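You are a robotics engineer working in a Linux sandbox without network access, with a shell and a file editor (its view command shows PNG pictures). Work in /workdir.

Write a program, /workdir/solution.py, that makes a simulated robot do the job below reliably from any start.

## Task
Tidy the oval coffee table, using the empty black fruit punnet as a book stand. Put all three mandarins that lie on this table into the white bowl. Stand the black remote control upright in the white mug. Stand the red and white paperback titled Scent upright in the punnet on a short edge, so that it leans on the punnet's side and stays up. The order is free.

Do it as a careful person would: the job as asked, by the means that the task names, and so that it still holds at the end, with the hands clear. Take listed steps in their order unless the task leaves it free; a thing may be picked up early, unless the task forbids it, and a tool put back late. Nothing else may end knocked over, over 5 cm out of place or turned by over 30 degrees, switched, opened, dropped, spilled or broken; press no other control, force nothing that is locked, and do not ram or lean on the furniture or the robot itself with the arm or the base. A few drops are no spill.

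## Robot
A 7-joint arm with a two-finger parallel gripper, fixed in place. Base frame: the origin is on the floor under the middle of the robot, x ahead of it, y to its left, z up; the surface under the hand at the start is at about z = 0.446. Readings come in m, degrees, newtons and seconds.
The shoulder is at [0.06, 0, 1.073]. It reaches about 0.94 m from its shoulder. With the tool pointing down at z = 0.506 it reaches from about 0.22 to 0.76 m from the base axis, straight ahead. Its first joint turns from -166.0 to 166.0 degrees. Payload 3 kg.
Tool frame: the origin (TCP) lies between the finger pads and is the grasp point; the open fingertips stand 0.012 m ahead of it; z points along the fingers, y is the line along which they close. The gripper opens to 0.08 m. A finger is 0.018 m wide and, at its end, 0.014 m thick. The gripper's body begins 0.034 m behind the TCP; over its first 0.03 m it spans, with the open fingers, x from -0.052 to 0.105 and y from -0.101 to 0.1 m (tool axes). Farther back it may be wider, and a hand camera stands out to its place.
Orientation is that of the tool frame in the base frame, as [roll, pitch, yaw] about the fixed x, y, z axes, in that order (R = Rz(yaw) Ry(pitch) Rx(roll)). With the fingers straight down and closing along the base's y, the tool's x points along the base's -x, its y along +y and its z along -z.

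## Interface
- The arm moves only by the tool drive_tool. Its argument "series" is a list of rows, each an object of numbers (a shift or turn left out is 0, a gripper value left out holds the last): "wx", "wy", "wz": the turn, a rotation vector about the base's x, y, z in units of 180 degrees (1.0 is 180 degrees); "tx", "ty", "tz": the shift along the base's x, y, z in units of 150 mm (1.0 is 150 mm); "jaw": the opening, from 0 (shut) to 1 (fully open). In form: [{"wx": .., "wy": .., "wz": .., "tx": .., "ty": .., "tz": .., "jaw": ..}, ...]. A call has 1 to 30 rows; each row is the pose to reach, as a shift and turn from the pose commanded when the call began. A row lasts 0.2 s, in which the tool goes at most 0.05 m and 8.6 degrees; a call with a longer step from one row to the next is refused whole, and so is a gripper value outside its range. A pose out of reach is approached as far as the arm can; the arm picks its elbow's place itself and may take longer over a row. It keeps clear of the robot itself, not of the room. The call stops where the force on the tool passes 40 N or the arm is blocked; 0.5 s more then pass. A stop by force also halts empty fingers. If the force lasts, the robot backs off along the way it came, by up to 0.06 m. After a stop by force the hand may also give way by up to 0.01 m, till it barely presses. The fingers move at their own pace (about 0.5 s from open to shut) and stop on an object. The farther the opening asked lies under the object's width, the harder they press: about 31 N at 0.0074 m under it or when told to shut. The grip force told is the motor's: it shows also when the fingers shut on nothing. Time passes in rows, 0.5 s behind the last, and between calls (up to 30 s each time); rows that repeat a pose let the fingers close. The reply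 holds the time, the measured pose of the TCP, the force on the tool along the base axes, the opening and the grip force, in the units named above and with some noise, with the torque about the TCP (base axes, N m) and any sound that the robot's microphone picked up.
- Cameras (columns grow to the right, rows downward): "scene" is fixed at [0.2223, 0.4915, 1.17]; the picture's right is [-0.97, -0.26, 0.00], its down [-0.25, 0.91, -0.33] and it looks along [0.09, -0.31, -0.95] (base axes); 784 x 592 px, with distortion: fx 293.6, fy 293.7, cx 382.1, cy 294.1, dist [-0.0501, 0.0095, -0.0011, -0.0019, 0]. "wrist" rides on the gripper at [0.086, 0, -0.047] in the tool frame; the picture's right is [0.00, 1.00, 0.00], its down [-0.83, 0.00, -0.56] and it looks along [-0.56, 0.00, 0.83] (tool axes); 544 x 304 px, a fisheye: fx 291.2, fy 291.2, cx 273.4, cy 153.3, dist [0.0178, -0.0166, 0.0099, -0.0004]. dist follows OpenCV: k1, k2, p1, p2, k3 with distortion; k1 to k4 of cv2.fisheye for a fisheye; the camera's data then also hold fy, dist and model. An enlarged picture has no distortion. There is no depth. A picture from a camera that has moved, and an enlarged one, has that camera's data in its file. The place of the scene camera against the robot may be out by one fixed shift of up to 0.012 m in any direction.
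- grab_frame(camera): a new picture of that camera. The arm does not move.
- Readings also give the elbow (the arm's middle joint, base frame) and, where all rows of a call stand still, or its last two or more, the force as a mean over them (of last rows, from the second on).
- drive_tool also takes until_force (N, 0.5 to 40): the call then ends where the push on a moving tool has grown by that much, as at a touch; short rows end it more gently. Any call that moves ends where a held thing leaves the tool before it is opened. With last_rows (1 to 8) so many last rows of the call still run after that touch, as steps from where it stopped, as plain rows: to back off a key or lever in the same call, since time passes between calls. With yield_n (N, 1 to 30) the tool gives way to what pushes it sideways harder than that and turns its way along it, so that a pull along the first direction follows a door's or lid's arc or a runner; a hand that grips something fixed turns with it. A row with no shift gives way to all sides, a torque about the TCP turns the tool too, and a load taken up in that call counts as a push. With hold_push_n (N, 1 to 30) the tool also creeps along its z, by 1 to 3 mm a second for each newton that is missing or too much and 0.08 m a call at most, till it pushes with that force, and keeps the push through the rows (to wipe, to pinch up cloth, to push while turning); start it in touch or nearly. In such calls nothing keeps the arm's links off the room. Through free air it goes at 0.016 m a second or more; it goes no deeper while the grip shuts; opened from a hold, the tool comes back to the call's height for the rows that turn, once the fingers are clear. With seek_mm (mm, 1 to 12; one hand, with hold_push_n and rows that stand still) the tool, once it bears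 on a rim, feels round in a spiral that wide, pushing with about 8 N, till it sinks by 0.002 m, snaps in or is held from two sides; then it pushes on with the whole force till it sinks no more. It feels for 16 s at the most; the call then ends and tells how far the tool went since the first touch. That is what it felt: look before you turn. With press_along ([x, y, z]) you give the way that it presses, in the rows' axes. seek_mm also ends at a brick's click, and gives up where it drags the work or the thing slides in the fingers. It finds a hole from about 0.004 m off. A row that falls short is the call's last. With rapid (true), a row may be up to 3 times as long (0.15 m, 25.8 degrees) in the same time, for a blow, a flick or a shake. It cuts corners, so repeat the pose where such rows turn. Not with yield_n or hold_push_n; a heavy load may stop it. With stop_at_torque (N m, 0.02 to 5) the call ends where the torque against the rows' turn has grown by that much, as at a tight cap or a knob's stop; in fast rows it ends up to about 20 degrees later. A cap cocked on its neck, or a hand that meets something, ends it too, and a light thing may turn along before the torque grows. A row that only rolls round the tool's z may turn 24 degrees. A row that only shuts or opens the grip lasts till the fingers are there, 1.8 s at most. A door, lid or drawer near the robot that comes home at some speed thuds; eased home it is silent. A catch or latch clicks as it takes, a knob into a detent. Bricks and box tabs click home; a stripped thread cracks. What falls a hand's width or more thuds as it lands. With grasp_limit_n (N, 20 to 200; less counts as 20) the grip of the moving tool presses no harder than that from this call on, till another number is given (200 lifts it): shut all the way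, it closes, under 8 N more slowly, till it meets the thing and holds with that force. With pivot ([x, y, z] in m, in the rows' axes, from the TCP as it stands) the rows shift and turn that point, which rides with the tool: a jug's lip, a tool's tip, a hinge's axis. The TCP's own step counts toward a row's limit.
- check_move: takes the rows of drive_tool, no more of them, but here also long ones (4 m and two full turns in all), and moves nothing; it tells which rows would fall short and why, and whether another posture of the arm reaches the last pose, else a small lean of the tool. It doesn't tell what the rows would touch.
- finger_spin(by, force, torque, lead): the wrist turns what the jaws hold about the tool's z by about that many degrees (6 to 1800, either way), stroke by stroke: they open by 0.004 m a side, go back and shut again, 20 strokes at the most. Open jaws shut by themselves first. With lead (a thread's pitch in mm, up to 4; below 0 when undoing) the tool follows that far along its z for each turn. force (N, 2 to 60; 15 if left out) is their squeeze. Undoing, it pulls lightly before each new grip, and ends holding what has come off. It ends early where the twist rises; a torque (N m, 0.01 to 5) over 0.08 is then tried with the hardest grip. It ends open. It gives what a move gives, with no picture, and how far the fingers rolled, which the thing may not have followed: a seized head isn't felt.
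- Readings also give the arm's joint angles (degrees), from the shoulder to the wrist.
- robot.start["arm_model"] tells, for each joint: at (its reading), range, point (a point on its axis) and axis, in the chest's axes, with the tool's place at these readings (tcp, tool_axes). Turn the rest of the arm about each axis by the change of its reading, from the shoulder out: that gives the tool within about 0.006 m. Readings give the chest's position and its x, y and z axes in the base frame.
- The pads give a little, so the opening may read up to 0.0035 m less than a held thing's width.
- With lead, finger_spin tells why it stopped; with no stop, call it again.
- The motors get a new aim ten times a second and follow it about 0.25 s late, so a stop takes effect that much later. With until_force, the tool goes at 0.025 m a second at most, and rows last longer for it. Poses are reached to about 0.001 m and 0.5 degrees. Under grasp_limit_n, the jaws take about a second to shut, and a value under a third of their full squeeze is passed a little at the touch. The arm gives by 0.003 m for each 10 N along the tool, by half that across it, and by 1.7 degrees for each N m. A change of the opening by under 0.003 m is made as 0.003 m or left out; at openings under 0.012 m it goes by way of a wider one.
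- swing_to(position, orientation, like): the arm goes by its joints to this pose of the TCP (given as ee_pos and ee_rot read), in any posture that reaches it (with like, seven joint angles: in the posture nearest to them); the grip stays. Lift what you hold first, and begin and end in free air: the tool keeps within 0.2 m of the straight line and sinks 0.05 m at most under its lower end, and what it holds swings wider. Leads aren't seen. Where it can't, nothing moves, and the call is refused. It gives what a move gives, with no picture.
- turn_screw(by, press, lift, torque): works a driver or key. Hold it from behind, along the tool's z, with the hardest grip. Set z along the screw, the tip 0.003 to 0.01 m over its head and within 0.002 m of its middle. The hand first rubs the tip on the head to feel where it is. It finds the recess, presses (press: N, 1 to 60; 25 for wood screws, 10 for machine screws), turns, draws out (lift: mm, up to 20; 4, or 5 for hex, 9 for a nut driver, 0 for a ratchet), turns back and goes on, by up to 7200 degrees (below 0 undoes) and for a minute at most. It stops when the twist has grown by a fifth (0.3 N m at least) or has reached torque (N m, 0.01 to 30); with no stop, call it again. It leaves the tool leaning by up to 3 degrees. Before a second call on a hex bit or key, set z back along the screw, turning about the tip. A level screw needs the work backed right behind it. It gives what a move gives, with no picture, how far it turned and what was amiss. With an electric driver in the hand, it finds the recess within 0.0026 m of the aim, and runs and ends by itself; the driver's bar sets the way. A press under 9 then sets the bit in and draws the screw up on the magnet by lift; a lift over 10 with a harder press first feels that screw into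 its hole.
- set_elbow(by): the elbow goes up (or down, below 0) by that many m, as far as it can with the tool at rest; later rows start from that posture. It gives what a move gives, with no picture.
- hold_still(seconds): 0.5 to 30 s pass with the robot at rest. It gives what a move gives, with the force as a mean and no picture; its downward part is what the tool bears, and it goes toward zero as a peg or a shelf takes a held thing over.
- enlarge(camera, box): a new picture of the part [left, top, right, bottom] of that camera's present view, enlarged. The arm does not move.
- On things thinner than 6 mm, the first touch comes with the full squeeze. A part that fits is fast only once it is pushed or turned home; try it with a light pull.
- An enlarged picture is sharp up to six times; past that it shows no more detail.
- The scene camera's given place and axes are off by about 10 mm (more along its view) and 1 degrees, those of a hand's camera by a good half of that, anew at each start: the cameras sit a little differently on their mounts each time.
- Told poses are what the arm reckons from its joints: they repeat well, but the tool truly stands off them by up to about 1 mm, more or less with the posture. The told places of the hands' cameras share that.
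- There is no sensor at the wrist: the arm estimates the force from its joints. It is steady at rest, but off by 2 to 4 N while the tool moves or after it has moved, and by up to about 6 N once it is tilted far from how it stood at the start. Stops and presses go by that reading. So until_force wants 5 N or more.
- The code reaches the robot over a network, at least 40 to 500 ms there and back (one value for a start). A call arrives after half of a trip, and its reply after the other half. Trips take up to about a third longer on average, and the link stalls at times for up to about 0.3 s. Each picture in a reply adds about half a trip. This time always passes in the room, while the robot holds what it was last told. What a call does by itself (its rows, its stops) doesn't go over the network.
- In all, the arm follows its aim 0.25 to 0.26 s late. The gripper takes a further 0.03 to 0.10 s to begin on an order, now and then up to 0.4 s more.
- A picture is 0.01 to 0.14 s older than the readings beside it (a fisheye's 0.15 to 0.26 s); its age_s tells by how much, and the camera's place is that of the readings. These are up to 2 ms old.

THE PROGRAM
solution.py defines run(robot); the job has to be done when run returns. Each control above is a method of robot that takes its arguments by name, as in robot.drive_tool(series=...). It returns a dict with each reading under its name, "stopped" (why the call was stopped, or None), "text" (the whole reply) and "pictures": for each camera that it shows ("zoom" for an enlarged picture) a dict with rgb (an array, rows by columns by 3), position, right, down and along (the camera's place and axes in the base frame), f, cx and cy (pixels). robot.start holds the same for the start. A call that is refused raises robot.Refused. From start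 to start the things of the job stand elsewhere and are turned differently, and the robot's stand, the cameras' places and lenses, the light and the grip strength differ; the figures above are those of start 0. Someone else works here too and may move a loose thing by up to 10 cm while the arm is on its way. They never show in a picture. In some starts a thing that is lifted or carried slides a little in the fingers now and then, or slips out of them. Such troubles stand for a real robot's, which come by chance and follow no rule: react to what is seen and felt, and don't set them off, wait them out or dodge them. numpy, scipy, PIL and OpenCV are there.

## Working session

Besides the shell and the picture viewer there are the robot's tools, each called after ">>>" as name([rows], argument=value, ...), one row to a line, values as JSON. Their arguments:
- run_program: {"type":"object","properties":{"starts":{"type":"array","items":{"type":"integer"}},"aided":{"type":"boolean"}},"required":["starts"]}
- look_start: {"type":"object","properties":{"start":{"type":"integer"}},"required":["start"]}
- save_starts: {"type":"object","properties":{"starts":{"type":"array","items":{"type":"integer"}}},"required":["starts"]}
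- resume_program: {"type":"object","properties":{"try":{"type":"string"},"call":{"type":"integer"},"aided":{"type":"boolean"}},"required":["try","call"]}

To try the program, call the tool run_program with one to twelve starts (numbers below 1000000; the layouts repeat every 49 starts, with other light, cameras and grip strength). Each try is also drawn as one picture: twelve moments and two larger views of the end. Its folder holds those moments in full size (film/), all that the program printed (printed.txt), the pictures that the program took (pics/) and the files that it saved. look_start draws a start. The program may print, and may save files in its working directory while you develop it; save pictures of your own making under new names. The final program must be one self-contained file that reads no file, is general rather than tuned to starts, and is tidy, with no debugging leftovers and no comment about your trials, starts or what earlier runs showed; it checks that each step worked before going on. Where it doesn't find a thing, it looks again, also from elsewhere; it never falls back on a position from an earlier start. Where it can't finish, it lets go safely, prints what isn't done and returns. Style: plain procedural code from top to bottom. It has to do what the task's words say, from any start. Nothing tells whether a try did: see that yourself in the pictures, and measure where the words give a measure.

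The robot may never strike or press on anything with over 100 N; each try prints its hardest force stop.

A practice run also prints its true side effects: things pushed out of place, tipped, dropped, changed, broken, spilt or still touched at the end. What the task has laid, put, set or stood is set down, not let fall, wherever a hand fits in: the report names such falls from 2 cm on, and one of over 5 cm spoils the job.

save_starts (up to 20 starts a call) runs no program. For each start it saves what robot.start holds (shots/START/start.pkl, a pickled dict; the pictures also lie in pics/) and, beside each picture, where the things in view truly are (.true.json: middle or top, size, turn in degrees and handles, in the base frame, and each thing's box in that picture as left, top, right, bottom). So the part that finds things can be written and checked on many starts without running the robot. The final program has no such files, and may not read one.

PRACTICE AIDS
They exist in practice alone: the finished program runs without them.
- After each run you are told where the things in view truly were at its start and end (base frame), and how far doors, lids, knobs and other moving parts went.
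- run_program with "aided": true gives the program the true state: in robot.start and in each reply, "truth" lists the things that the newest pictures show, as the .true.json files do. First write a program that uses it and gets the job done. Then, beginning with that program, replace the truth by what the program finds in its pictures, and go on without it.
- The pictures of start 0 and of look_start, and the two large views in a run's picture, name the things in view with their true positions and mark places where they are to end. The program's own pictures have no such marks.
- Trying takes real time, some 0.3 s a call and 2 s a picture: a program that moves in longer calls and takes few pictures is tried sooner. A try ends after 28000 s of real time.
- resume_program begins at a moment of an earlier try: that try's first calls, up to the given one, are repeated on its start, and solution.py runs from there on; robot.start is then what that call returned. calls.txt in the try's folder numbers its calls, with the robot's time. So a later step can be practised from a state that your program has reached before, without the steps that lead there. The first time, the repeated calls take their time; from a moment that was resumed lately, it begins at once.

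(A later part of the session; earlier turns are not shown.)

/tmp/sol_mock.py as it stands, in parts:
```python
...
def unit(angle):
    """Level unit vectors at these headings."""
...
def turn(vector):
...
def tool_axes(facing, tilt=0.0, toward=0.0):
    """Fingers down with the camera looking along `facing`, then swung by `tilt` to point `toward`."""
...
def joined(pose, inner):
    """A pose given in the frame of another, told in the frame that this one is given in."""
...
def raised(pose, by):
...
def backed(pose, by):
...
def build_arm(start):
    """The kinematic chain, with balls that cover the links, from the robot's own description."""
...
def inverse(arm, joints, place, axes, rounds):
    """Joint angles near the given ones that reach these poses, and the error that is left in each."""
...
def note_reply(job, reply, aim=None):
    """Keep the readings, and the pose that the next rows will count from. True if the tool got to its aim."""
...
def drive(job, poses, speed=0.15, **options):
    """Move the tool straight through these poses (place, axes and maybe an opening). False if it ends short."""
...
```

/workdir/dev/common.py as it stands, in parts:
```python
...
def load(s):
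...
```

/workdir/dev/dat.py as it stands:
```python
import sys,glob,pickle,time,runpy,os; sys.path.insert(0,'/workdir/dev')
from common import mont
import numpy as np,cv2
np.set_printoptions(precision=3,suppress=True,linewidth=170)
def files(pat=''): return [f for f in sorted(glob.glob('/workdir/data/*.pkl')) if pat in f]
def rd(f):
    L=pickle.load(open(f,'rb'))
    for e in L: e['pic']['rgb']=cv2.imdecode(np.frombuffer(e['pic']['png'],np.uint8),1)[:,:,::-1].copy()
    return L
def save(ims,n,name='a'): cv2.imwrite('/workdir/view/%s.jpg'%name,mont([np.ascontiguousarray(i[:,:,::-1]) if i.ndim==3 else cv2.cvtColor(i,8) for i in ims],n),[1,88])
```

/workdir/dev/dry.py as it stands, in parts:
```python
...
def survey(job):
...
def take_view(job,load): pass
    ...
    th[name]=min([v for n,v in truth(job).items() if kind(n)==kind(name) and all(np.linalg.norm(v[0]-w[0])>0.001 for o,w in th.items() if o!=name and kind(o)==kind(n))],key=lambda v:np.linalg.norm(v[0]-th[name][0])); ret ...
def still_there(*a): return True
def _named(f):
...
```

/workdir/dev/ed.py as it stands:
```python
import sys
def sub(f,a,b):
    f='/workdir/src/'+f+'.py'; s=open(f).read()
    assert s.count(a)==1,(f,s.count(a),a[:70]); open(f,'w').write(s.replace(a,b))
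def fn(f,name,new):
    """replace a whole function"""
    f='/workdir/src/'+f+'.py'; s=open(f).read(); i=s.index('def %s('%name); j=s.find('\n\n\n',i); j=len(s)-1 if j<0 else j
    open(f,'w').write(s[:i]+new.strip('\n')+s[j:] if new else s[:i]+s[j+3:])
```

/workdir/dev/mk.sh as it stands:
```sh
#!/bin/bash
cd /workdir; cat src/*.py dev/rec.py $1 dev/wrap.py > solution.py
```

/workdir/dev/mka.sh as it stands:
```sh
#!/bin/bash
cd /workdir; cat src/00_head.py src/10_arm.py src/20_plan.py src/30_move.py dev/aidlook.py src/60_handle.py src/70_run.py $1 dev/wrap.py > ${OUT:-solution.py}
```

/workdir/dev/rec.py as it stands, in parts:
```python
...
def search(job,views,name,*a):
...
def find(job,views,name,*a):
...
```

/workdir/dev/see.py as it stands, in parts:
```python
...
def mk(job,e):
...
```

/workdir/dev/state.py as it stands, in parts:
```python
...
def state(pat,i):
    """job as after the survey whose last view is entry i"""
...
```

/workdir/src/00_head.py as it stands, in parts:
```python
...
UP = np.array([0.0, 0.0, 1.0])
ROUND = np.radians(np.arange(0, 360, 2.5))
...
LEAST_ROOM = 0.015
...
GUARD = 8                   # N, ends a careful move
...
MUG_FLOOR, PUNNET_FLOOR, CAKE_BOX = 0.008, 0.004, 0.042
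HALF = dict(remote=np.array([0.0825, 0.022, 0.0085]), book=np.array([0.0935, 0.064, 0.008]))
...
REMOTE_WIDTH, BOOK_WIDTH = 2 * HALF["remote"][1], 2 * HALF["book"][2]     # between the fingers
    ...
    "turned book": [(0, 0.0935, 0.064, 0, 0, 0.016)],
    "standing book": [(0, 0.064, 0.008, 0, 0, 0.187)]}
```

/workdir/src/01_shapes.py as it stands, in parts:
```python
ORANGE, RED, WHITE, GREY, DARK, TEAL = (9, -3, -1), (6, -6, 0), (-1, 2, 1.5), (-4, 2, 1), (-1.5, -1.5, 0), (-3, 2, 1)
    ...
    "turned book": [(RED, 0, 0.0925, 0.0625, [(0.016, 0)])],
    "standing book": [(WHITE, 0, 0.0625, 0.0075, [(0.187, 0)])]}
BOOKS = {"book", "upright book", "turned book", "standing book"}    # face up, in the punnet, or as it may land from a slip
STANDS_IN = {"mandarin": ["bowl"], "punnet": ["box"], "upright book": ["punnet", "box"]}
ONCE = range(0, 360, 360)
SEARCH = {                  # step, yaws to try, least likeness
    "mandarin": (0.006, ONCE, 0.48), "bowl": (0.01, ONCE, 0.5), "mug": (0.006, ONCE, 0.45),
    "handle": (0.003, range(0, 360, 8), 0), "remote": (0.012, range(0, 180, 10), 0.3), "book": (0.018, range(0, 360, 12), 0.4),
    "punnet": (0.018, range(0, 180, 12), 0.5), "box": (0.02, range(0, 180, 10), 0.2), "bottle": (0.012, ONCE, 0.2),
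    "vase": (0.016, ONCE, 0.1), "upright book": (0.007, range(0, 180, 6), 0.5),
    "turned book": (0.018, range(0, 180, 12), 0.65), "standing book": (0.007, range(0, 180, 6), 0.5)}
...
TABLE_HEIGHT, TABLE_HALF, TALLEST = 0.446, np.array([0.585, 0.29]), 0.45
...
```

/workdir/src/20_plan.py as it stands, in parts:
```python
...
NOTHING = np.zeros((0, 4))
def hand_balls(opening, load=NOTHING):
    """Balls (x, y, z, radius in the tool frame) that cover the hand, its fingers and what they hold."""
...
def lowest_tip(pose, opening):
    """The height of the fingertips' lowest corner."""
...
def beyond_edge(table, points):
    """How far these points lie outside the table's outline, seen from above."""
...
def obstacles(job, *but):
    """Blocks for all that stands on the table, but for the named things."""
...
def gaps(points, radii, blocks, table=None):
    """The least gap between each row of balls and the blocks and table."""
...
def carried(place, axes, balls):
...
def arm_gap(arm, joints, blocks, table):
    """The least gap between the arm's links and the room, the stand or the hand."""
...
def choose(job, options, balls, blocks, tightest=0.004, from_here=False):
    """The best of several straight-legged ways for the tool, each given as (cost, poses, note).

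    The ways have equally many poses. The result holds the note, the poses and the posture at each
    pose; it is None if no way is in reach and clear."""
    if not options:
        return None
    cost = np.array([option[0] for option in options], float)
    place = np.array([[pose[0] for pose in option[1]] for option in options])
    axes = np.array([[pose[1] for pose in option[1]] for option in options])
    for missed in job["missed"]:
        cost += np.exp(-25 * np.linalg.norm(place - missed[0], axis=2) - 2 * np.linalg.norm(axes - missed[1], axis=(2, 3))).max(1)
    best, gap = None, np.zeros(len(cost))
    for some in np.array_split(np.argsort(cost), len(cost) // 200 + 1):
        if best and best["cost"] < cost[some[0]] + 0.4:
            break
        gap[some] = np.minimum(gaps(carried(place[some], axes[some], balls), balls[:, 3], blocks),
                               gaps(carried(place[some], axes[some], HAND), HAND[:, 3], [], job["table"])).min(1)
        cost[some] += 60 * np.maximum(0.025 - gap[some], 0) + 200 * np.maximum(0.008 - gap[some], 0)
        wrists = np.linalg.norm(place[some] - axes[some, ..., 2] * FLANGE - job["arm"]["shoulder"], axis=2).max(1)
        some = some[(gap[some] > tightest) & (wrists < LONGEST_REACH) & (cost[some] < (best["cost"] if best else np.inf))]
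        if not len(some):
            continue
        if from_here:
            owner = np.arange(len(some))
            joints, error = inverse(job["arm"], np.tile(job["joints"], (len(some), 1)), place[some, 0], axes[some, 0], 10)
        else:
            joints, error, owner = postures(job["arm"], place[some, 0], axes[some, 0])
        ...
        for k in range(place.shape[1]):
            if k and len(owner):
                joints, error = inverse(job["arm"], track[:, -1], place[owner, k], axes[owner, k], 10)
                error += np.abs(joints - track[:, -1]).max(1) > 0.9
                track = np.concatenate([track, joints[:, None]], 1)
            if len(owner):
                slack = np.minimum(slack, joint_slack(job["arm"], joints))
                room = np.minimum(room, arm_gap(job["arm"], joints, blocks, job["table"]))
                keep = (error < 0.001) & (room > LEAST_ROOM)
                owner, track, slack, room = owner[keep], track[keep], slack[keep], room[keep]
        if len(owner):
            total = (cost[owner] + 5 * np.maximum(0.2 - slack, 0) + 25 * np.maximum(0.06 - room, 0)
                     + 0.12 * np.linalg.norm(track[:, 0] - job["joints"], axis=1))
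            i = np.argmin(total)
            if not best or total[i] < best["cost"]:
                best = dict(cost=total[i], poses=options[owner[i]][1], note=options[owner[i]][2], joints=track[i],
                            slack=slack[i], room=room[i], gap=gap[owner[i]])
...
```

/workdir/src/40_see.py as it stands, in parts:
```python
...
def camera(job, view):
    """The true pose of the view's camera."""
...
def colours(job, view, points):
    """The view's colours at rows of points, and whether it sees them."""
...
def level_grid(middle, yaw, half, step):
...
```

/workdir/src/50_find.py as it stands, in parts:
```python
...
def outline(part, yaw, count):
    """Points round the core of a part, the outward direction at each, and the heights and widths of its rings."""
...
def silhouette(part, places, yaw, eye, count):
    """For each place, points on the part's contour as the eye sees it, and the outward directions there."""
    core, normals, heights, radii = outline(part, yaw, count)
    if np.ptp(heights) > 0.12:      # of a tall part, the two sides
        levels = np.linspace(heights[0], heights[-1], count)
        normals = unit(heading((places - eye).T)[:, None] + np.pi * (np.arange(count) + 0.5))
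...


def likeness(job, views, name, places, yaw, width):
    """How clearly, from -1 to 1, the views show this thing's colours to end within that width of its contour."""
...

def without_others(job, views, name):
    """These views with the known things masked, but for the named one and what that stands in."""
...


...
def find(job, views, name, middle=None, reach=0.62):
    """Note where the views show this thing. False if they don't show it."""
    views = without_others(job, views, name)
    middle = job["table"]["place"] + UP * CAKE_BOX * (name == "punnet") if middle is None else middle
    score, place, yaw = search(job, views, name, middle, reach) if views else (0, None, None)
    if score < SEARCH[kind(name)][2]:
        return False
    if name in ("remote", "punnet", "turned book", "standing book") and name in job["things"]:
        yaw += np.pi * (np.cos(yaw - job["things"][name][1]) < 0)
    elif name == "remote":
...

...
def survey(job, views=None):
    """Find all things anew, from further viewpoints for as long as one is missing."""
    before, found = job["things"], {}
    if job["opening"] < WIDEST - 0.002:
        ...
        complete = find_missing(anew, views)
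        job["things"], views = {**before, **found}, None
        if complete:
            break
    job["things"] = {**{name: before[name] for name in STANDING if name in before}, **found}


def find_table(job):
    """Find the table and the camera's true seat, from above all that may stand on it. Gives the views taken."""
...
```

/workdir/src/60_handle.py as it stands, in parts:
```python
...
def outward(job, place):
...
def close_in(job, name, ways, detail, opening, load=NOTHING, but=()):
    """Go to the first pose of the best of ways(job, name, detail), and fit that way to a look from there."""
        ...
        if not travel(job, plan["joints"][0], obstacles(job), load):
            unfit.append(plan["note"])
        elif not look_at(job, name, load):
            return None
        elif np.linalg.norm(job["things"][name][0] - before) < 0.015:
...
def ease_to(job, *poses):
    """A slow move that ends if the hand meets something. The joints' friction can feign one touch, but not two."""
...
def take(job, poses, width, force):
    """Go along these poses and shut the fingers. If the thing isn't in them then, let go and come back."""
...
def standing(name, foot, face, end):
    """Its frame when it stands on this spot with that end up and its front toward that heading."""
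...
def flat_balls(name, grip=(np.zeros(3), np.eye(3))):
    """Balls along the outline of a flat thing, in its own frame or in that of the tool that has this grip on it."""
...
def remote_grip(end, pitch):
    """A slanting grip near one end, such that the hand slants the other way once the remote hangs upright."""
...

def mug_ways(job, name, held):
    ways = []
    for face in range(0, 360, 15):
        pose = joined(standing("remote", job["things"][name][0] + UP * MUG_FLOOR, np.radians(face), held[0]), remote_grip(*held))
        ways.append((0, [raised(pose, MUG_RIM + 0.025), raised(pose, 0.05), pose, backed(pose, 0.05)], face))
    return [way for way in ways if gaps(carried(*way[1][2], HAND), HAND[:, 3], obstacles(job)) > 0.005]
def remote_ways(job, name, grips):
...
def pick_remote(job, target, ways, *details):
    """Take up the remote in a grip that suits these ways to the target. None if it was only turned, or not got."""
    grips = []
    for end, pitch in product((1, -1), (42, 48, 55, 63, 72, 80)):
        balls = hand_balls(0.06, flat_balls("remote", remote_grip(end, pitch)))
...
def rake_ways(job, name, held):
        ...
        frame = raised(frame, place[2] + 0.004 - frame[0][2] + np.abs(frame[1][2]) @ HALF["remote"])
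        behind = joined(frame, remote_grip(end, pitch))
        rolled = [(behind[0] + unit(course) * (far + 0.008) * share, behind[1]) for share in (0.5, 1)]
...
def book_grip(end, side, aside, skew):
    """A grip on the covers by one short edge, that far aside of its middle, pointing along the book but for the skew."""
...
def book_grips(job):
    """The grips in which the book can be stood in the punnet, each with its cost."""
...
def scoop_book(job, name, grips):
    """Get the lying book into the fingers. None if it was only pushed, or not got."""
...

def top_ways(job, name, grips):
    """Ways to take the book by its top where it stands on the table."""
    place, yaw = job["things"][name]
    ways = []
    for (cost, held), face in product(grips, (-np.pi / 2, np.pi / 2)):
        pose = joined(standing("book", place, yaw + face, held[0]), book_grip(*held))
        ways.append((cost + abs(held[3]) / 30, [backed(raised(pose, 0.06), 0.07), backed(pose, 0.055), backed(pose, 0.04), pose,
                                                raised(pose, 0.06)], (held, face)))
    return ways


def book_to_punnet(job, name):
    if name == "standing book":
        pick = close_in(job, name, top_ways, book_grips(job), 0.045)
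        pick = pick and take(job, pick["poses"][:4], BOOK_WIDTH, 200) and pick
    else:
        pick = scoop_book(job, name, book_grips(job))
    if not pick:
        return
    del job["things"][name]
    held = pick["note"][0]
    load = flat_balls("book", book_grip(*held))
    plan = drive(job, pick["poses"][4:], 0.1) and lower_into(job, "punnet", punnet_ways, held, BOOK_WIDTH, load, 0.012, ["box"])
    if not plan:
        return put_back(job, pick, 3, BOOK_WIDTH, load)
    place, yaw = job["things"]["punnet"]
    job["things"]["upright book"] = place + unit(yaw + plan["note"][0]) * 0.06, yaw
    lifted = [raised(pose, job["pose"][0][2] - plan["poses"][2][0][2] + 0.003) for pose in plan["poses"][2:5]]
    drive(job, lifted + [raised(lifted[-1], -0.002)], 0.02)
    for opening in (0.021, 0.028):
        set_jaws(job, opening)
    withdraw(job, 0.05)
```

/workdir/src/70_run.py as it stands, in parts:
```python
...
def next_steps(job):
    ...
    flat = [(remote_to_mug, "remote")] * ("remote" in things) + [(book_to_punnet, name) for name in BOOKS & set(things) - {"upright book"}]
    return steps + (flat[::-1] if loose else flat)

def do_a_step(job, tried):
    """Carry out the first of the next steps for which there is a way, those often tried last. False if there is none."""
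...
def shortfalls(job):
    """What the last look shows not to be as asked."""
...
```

```bash
cd /workdir && cat > dev/t.py <<'EOF'
from ed import *
sub('60_handle','''def mug_ways(job, name, held):
    ways = []
    for face in range(0, 360, 15):
        pose = joined(standing("remote", job["things"][name][0] + UP * MUG_FLOOR, np.radians(face), held[0]), remote_grip(*held))
''','''def remote_droop(job, end, pitch):
    """By how many degrees the held remote has turned in the fingers, from how its two edges run in a picture."""
    view, (place, tool) = take_view(job), job["pose"]
    along, eye = -end * tool @ remote_grip(end, pitch)[1][0], camera(job, view)[0]
    middle = place + tool[:, 2] * 0.005 + along * np.linspace(0.012, 0.08, 40)[:, None]
    widths = np.linspace(*np.mgrid[0.018:0.026:0.0002, 0.015:0.028:0.0002].reshape(2, -1, 1), 40, axis=1)
    planes = []
    for across in (tool[:, 1], -tool[:, 1]):
        lines = middle + widths * across
        (inner, seen), (outer, also) = (colours(job, view, lines + across * side) for side in (-0.0005, 0.0005))
        edge = lines[np.argmax((np.tanh((inner - outer) @ DARK / 2) * seen * also).sum(1))]
        planes.append(np.cross(edge[0] - eye, edge[-1] - eye))
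    runs = np.cross(*planes)
    return np.clip(np.degrees(np.arctan(np.cross(runs, along) @ tool[:, 1] / (runs @ along))), -12, 22)


def mug_ways(job, name, held):
    ways, grip = [], remote_grip(held[0], held[1] - job["droop"])
    for face in range(0, 360, 15):
        pose = joined(standing("remote", job["things"][name][0] + UP * MUG_FLOOR, np.radians(face), held[0]), grip)
''')
sub('60_handle','behind = joined(frame, remote_grip(end, pitch))','behind = joined(frame, remote_grip(end, pitch - job["droop"]))')
sub('60_handle','''    grips = []
    for end, pitch in product((1, -1), (42''','''    grips, job["droop"] = [], 0.0
    for end, pitch in product((1, -1), (42''')
sub('60_handle','''            unfit.append(plan["note"])
            options = [way for way in ways(job, name, detail) if way[2] == plan["note"]]
''','''            if ways in (mug_ways, rake_ways):
                job["droop"] = remote_droop(job, *detail[:2])
            unfit.append(plan["note"])
            options = [way for way in ways(job, name, detail) if way[2] == plan["note"]]
''')
EOF
cd dev; python t.py; cd ..; sed -i 's/^def still_there(\*a): return True/&\ndef remote_droop(*a): return 0.0/' dev/dry.py; cat > dev/ev6.py <<'EOF'
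exec(open('/workdir/dev/see.py').read())
for f in sum([files(a) for a in sys.argv[1:]],[]):
    L=rd(f); o=[]
    for i,e in enumerate(L):
        X=[x for x in e['truth'] if 'remote' in x['name']]
        if len(e['load'])==18 and X and e['tag']=='look_at:mug' and abs(X[0]['tilt']-90)<25:
            g=min(product((1,-1),(42,48,55,63,72,80)),key=lambda g:np.abs(flat_balls('remote',remote_grip(*g))-e['load']).sum())
            job={'camera slip':e['slip']}; v=mk(job,e); take_view=lambda job:mk(job,dict(e,load=NOTHING))
            o.append('%s true %d got %.1f'%(g,X[0]['tilt']-90,remote_droop(job,*g)))
    print(f[14:-4],o)
EOF
python dev/ev6.py 028 029
```

```text
028_start24 ['(1, 80) true 0 got -1.1', '(1, 80) true 2 got 2.3']
028_start3 ['(1, 80) true 0 got -0.7']
028_start37 ['(1, 42) true 0 got 0.9']
029_start10 ['(1, 80) true 0 got -2.0']
029_start12 ['(1, 80) true 0 got -1.1']
029_start216 ['(1, 72) true 0 got 1.3', '(1, 72) true 8 got 7.9', '(1, 63) true 0 got 0.0']
029_start22 ['(1, 80) true 0 got -0.3']
029_start24 ['(1, 72) true 6 got 6.4', '(1, 72) true 9 got 8.5', '(1, 63) true 3 got 3.1']
029_start28 ['(1, 48) true 0 got 0.0']
029_start31 ['(1, 80) true 0 got -0.3']
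029_start319 ['(1, 63) true 4 got 3.6']
029_start371 ['(1, 48) true 0 got -0.4']
029_start41 ['(1, 55) true 2 got 3.2']
029_start42 ['(1, 48) true 0 got 0.8']
029_start446 ['(1, 72) true 0 got -1.0']
```

```bash
cd /workdir && cat > dev/t.py <<'EOF'
exec(open('/workdir/dev/state.py').read())
job,V,L=state('029_start446',36); job['droop']=0
W=remote_ways(job,'remote',[(0,1,p) for p in (63,72,80)])
for w in W:
    p=choose(job,[w],hand_balls(0.066),obstacles(job,'remote')); print(w[2],p and (p['cost'],p['slack'],p['room'],p['gap'],np.degrees(p['joints'][0]).round()))
job['joints']=np.radians([13,62,20,128,-141,22,-63]); q=job['joints'][None]
for pose in W[-1][1]:
    q,e=inverse(job['arm'],q,*pose,10); print(np.degrees(q).round(),e,arm_gap(job['arm'],q,obstacles(job,'remote'),job['table']))
print(np.degrees(job['arm']['range']).T)
EOF
python dev/t.py; grep -B3 "find remote views \[37\]" runs/029_start446/log.txt | cut -c1-150
```

```text
(1, 63) None
(1, 72) None
(1, 80) (np.float64(1.4988296469265607), np.float64(0.19459868498578725), np.float64(0.01585260793283269), np.float64(0.04631137777432421), array([  12.,   62.,   20.,  127., -141.,   22.,  -64.]))
[[  13.   62.   20.  127. -141.   22.  -63.]] [0.] [0.016]
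[[  13.   75.   19.  116. -145.   23.  -64.]] [0.] [0.041]
[[  14.   81.   18.  109. -145.   22.  -65.]] [0.] [0.046]
[[  14.   71.   19.  119. -143.   22.  -64.]] [0.] [0.042]
[[-160.   -95.  -160.    34.  -156.   -29.  -203. ]
 [ 160.    97.5  160.   170.   156.   175.   113. ]]
   #188 swing 362.0 0  [0.5183, 0.3589, 0.8556] F [-2.9, 1.0, 2.8] o 0.0655 q [38, 32, 10, 107, -43, 65, -11]  
   #189 swing 364.2 0  [0.497, 0.3095, 0.6791] F [-0.4, 1.7, 1.2] o 0.0655 q [26, 47, 14, 118, -92, 43, -37]  
   #190 swing 366.4 0  [0.2837, 0.2709, 0.5705] F [-0.5, 1.1, -0.4] o 0.0655 q [13, 62, 20, 128, -141, 22, -63]  
  = find remote views [37] True 0.61 [0.319 0.31  0.445] err [-0.6 -2.1 -0. ] -0.2
```

```bash
cd /workdir && cat > dev/t.py <<'EOF'
from ed import *
# looser limits when a plan is only fitted anew
sub('20_plan','''    best, gap = None, np.zeros(len(cost))
''','''    best, gap = None, np.zeros(len(cost))
    arm = dict(job["arm"], range=job["arm"]["range"] + np.radians((-1, 1)) * from_here)
''')
s=open('/workdir/src/20_plan.py').read(); i=s.index('    for some in np.array_split'); s=s[:i]+s[i:].replace('job["arm"]','arm').replace('(room > LEAST_ROOM)','(room > LEAST_ROOM - 0.005 * from_here)'); open('/workdir/src/20_plan.py','w').write(s)
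sub('20_plan','pose; it is None if no way is in reach and clear."""','pose; it is None if no way is in reach and clear. A way from here, which only corrects one that\n    was chosen before, may use up some of the margins."""')
sub('50_find','''    core, normals, heights, radii = outline(part, yaw, count)
    if np.ptp''','''    if np.ndim(yaw):                # a cover that lies aslant has axes for a yaw
        core, normals = outline(part, 0.0, count)[:2]
        return places[:, None] + (core + UP * HALF["book"][2]) @ yaw.T, normals @ yaw.T
    core, normals, heights, radii = outline(part, yaw, count)
    if np.ptp''')
sub('50_find','''def without_others(job''','''def refine_aslant(job, views, cover, middle, axes, step):
    """The likeness and the frame of a book that may lie any way, near this frame."""
    moves = np.array(list(product((-1, 0, 1), repeat=3)))
    while step > 0.0015:
        turned = turn(moves * step * 9) @ axes
        scores = np.array([likeness(job, views, cover, middle + moves * step, axes, max(step, 0.003)) for axes in turned])
        i, j = np.unravel_index(np.argmax(scores), scores.shape)
        middle, axes, step = middle + moves[j] * step, turned[i], step * 0.8
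    return scores.max(), cover, middle, axes


def search_aslant(job, views):
    """The best fit of a book that leans on something with either cover up, with its lowest corner on the table or the box."""
    if "fallen book" in job["things"]:
        return refine_aslant(job, views, *job["fallen"], 0.004)
    feet = level_grid(job["table"]["place"], job["table"]["yaw"], TABLE_HALF, 0.025).reshape(-1, 3)
    feet = feet[beyond_edge(job["table"], feet) < 0]
    feet = np.vstack([feet, feet[(feet - job["table"]["place"]) @ unit(job["table"]["yaw"]) < -0.25] + UP * CAKE_BOX])
    tilts = [turn((x, y, 0)) for x, y in product(np.arange(-4, 5) * 0.3, np.arange(-4, 5) * 0.3) if abs(x * y) < 0.2]
    guesses = []
    for cover, tilt in product(("book", "turned book"), tilts):
        for axes in turn(np.outer(np.radians(SEARCH[cover][1]), UP)) @ tilt:
            middles = feet + UP * (np.abs(axes[2]) @ HALF["book"])
            scores = likeness(job, views[-3:], cover, middles, axes, 0.018)
            guesses.append((-scores.max(), cover, middles[np.argmax(scores)], axes))
    guesses.sort(key=lambda guess: guess[0])
    guesses = [guess for cover in ("book", "turned book") for guess in [one for one in guesses if one[1] == cover][:6]]
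    return max((refine_aslant(job, views, *guess[1:], 0.012) for guess in guesses), key=lambda fit: fit[0])


def without_others(job''')
EOF
cd dev; python t.py; cd ..; cat > dev/t.py <<'EOF'
exec(open('/workdir/dev/state.py').read())
STANDS_IN['fallen book']=['box']
for f,i in (('029_start31.',46),('029_start31.',49),('029_start31.',52),('028_start24',56),('028_start24',52),('029_start12',-1)):
    job,V,L=state(f,i)
    for n in BOOKS: job['things'].pop(n,0)
    t=time.time(); s,c,m,a=search_aslant(job,without_others(job,V,'fallen book')); x=[x for e in L[:i+1 or None][-3:] for x in e['truth'] if x['name']=='paperback'][-1]
    print(f,i,'%.0fs %.2f'%(time.time()-t,s),c,(m-x['centre'])*1000,np.degrees(np.arccos(a[2,2])).round(),x['tilt'])
EOF
OMP_NUM_THREADS=1 python dev/t.py
```

```text
029_start31. 46 12s 0.74 turned book [-0.404 -0.246 -1.273] 8.0 164
029_start31. 49 12s 0.69 turned book [-0.404 -3.776  6.072] 14.0 164
029_start31. 52 12s 0.63 turned book [-2.015  0.156  6.241] 13.0 164
028_start24 56 11s 0.36 book [-100.226  253.61   -54.083] 11.0 90
028_start24 52 11s 0.86 book [ 0.929 -0.548 -0.99 ] 1.0 0
029_start12 -1 11s 0.36 book [-111.817 -161.254 -139.595] 32.0 81
```

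```bash
cd /workdir && cat > dev/t.py <<'EOF'
from ed import *
sub('00_head','''    "standing book": [(0, 0.064, 0.008, 0, 0, 0.187)]}''','''    "standing book": [(0, 0.064, 0.008, 0, 0, 0.187)],
    "fallen book": [(0, 0, 0, 0.11, -0.2, 0)]}''')
sub('01_shapes','''[(0.187, 0)])]}
BOOKS = {"book", "upright book", "turned book", "standing book"}    # face up, in the punnet, or as it may land from a slip''','''[(0.187, 0)])],
    "fallen book": [(RED, 0, 0, 0, [(-0.03, 0.09)])]}
# The book lies face up, or is upright in the punnet; after a slip it may lie face down, stand on the table or lean on something.
BOOKS = {"book", "upright book", "turned book", "standing book", "fallen book"}''')
sub('01_shapes','"upright book": ["punnet", "box"]}','"upright book": ["punnet", "box"], "fallen book": ["punnet", "box"]}')
sub('01_shapes','range(0, 360, 12), 0.4)','range(0, 360, 12), 0.5)')
sub('50_find','likeness(job, views[-3:], cover','likeness(job, views[:3], cover')
sub('50_find','''    views = without_others(job, views, name)
    middle = job''','''    views = without_others(job, views, name)
    if name == "fallen book" and views:
        score, cover, middle, axes = search_aslant(job, views)
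        if score > SEARCH["book"][2]:
            job["things"][name], job["fallen"] = (middle + UP * (np.abs(axes[2]) @ HALF["book"]), 0.0), (cover, middle, axes)
        return score > SEARCH["book"][2]
    middle = job''')
sub('50_find','''    score, place, yaw = search(job, views, name, middle, reach) if views else (0, None, None)
''','''    score, place, yaw = search(job, views, name, middle, reach)
''')
sub('50_find','''    views = without_others(job, views, name)
    if name == "fallen book" and views:''','''    if not views:
        return False
    views = without_others(job, views, name)
    if name == "fallen book":''')
sub('50_find','before, found = job["things"], {}','before, found, taken = job["things"], {}, []')
sub('50_find','''        job["things"], views = {**before, **found}, None
''','''        job["things"], taken, views = {**before, **found}, taken + views, None
''')
sub('50_find','''if name in before}, **found}
''','''if name in before}, **found}
    if not BOOKS & found.keys():
        find(job, taken, "fallen book")
''')
fn('60_handle','top_ways','''
def top_ways(job, name, grips):
    """Ways to take the book by its upper end where it stands on the table or leans on something."""
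    place, yaw = job["things"][name]
    frame = job["fallen"][1:] if name == "fallen book" else standing("book", place, yaw + np.pi / 2, 1)
    ways = []
    for cost, held in grips:
        pose = joined(frame, book_grip(*held))
        if pose[1][2, 2] < -0.35 and lowest_tip(pose, 0.045) > job["table"]["place"][2] + 0.02:
            ways.append((cost + abs(held[3]) / 30, [backed(raised(pose, 0.06), 0.07), backed(pose, 0.055), backed(pose, 0.04), pose,
                                                    raised(pose, 0.06)], (held,)))
    return ways


def drag_ways(job, name, _):
    """Ways to draw the fallen book off what it lies on, with the fingertips on its cover."""
    _, middle, axes = job["fallen"]
    balls, height = flat_balls("book"), job["table"]["place"][2]
    flat = carried(middle, axes, balls) * (1, 1, 0) + UP * (height + HALF["book"][2])
    ways = []
    for course, far in product(ROUND[::8], (0.05, 0.09, 0.14, 0.2)):
        shift = unit(course) * far
        gap = np.array([gaps(flat + np.linspace(0 * shift, shift, 9)[:, None], balls[:, 3], [one]) for one in obstacles(job, name)])
        cost = 8 * far + 100 * (np.minimum(gap[:, 0], 0.01) - np.minimum(gap, 0.01).min(1)).sum() + 100 * max(0.02 - gap[:, -1].min(), 0)
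        spot = middle + axes @ np.append(unit(course) @ axes[:, :2] * 0.025, HALF["book"][2])
        for facing, tilt in product(ROUND[::18], (0, 0.35)[:2 * int(beyond_edge(job["table"], middle + shift) < -0.07)]):
            touch = backed((spot, tool_axes(facing, tilt, outward(job, spot))), 0.014)
            ways.append((cost + 3 * tilt, [backed(touch, 0.18), raised(touch, 0.03), touch, (touch[0] + shift, touch[1])],
                         (course, far, facing, tilt)))
    return ways


def drag_book(job, name):
    plan = close_in(job, name, drag_ways, None, 0.016)
    if plan:
        if drive(job, plan["poses"][:2]) and not ease_to(job, raised(plan["poses"][2], -0.015)):
            end = job["aim"][0] + plan["poses"][3][0] - plan["poses"][2][0], job["aim"][1]
            drive(job, [end], 0.03, hold_push_n=GUARD)
        drive(job, [raised(job["pose"], 0.08)], 0.08)
''')
sub('60_handle','''    if name == "standing book":
        pick = close_in(job, name, top_ways, book_grips(job), 0.045)
        pick = pick and take(job, pick["poses"][:4], BOOK_WIDTH, 200) and pick
    else:
        pick = scoop_book(job, name, book_grips(job))
''','''    grips = book_grips(job)
    if name == "fallen book" and not choose(job, top_ways(job, name, grips), hand_balls(0.045), obstacles(job, name)):
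        return drag_book(job, name)
    if name in ("standing book", "fallen book"):
        pick = close_in(job, name, top_ways, grips, 0.045)
        pick = pick and take(job, pick["poses"][:4], BOOK_WIDTH, 200) and pick
    else:
        pick = scoop_book(job, name, grips)
''')
sub('70_run','''    return steps + (flat[::-1] if loose else flat)''','''    if things.keys() & {"standing book", "fallen book"}:
        return flat[::-1] + steps
    return steps + (flat[::-1] if loose else flat)''')
EOF
cd dev; python t.py; cd ..; cat > dev/mkres.py <<'EOF'
# mkres.py RUN CALL [extra.py]: a build that goes on from that call with the job as it was logged
import sys,pickle,base64,glob,os,re
run,call=sys.argv[1],int(sys.argv[2]); t=float([l for l in open('/workdir/runs/%s/calls.txt'%run) if l.split()[0]==str(call)][0].split()[1])
L=pickle.load(open('/workdir/runs/%s/log.pkl'%run,'rb')); e=([x for x in L[1:] if x['time']>t]+[L[-1]])[0]
st=pickle.load(open('/workdir/shots/%d/start.pkl'%(int(re.findall(r'start(\d+)',run)[0])%49),'rb')); st={k:v for k,v in st.items() if k!='pictures'}
S=dict(st=st,things=e['things'],table=e['table'],slip=e['slip'],home=[x for x in L if 'bowl' in x.get('things',{})][0]['things']['bowl'][0])
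open('/tmp/res.py','w').write('''

import base64
def before_loop(job): survey(job)
%s
def run(robot):
    S=_pickle.loads(base64.b64decode(%r))
    job={"robot":robot,"arm":build_arm(S['st']),"things":S['things'],"missed":[],"camera slip":S['slip'],'table':S['table'],'bowl home':S['home']}
    note_reply(job,robot.hold_still(seconds=0.5)); job['mount']=take_view(job)['mount']; before_loop(job); tried=[]
    while len(tried)<8 and do_a_step(job,tried): survey(job)
    print(shortfalls(job))
'''%(open(sys.argv[3]).read() if len(sys.argv)>3 else '',base64.b64encode(pickle.dumps(S))))
os.system('bash /workdir/dev/mk.sh /tmp/res.py')
EOF
python dev/mkres.py 029_start31 241 && python -c "import solution"
```

```text
(no output)
```

>>> resume_program(try="029_start31", call=241, aided=true)

```text
start 31: the program ran to its end; ended at 626 s after 75 calls; force stops 0; side effects: none; picture: runs/030_start31/film.png
truly, at the start (base frame, m): mandarin middle [0.625, 0.337, 0.472], turned 22.0 degrees; rice bowl middle [0.559, 0.459, 0.48], turned -26.0 degrees; mandarin middle [0.378, 0.301, 0.472], turned -102.0 degrees; television remote middle [0.299, 0.394, 0.461], turned -59.0 degrees; mug middle [0.393, 0.537, 0.498], turned 52.0 degrees; paperback middle [0.461, 0.083, 0.46], turned -119.0 degrees; fruit punnet middle [0.113, 0.588, 0.538], turned -117.0 degrees; mandarin middle [0.446, 0.335, 0.472], turned -33.0 degrees; remote channel down button middle [0.308, 0.386, 0.472], slid to -0.0 (shut 0.0, open 0.002); remote channel up button middle [0.329, 0.399, 0.472], slid to -0.0 (shut 0.0, open 0.002); remote volume down button middle [0.297, 0.405, 0.472], slid to -0.0 (shut 0.0, open 0.002); remote mute button middle [0.36, 0.417, 0.472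], slid to -0.0 (shut 0.0, open 0.002); remote volume up button middle [0.318, 0.418, 0.472], slid to -0.0 (shut 0.0, open 0.002); remote power button middle [0.349, 0.436, 0.472], slid to -0.0 (shut 0.0, open 0.002); bottle cap middle [0.709, 0.217, 0.761], turned 17.0 degrees
truly, at the end (base frame, m): mandarin middle [0.569, 0.445, 0.478], turned -5.0 degrees; rice bowl middle [0.562, 0.459, 0.48], turned -25.0 degrees; mandarin middle [0.59, 0.47, 0.506], turned -122.0 degrees; television remote middle [0.383, 0.528, 0.54], turned 30.0 degrees; mug middle [0.393, 0.537, 0.498], turned 52.0 degrees; paperback middle [0.283, 0.415, 0.46], turned 108.0 degrees; fruit punnet middle [0.113, 0.588, 0.538], turned -117.0 degrees; mandarin middle [0.551, 0.48, 0.487], turned -14.0 degrees
truly, parts that move: remote channel down button slides from 0 (shut) to 2 (open) mm: -0 at the start, -0 to -0 on the way, -0 at the end; remote channel up button slides from 0 (shut) to 2 (open) mm: -0 at the start, -0 to -0 on the way, -0 at the end; remote volume down button slides from 0 (shut) to 2 (open) mm: -0 at the start, -0 to -0 on the way, -0 at the end; remote mute button slides from 0 (shut) to 2 (open) mm: -0 at the start, -0 to -0 on the way, -0 at the end; remote volume up button slides from 0 (shut) to 2 (open) mm: -0 at the start, -0 to -0 on the way, -0 at the end; remote power button slides from 0 (shut) to 2 (open) mm: -0 at the start, -0 to -0 on the way, -0 at the end
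book ['the paperback is not seen standing in the punnet'] cpu 63
```

```bash
cd /workdir && wc -l src/*.py && grep -v '^   #' runs/030_start31/log.txt | cut -c1-220 | tail -40
```

```text
   51 src/00_head.py
   35 src/01_shapes.py
  118 src/10_arm.py
  154 src/20_plan.py
  110 src/30_move.py
  160 src/40_see.py
  307 src/50_find.py
  712 src/60_handle.py
   58 src/70_run.py
 1705 total
  = find mandarin 2 views [2, 3, 4] True 0.57 [0.554 0.479 0.467] err [ 2.9 -0.9  0.9]
  = find mandarin 3 views [2, 3, 4] True 0.62 [0.57  0.447 0.46 ] err [1.2 2.3 2.8]
  = find turned book views [2, 3, 4] False 0.38  
  = find standing book views [2, 3, 4] False 0.33  
  = find book views [5, 6, 7] False 0.22  
  = find upright book views [5, 6, 7] False 0.27  
  = find turned book views [5, 6, 7] False 0.34  
  = find standing book views [5, 6, 7] False 0.31  
  = find book views [8, 9, 10] False 0.14  
  = find upright book views [8, 9, 10] False 0.21  
  = find turned book views [8, 9, 10] False 0.34  
  = find standing book views [8, 9, 10] False 0.25  
  = find fallen book views [8, 9, 10] True 0.00 [0.284 0.466 0.509] 
 TRY book_to_punnet fallen book
  = find fallen book views [11] True 0.00 [0.276 0.466 0.511] 
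  ~ fallen book drag_ways ('((4.886921905584122), 0.05, (0.0), 0.35)', 'c1.76 slack 0.17 room 0.067 gap 0.034')
STEP book_to_punnet fallen book cpu 2
  = find punnet views [12, 13, 14] True 0.86 [0.112 0.59  0.495] err [-0.8  2.   0. ] 179.1
  = find box views [12, 13, 14] True 0.50 [0.104 0.553 0.453] 
  = find book views [12, 13, 14] False 0.28  
  = find upright book views [12, 13, 14] False 0.30  
  = find bowl views [12, 13, 14] True 0.93 [0.562 0.459 0.453] err [ 0.4 -0.2  0. ]
  = find mug views [12, 13, 14] True 0.74 [0.385 0.526 0.453] err [1.1 0.7 0. ] -1.0
  = find bottle views [12, 13, 14] True 0.49 [0.709 0.216 0.453] 
  = find vase views [12, 13, 14] True 0.33 [0.691 0.006 0.453] 
  = find mandarin 1 views [12, 13, 14] True 0.71 [0.593 0.47  0.49 ] err [ 2.6 -0.2  4.3]
  = find mandarin 2 views [12, 13, 14] True 0.59 [0.554 0.48  0.467] err [ 2.9 -0.3  0.7]
  = find mandarin 3 views [12, 13, 14] True 0.62 [0.57  0.448 0.461] err [1.1 2.5 3.2]
  = find turned book views [12, 13, 14] False 0.27  
  = find standing book views [12, 13, 14] False 0.28  
  = find book views [15, 16, 17] False 0.29  
  = find upright book views [15, 16, 17] False 0.26  
  = find turned book views [15, 16, 17] False 0.25  
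  = find standing book views [15, 16, 17] False 0.31  
  = find book views [18, 19, 20] False 0.30  
  = find upright book views [18, 19, 20] False 0.18  
  = find turned book views [18, 19, 20] False 0.29  
  = find standing book views [18, 19, 20] False 0.25  
  = find fallen book views [18, 19, 20] False 0.00  
['the paperback is not seen standing in the punnet']
```

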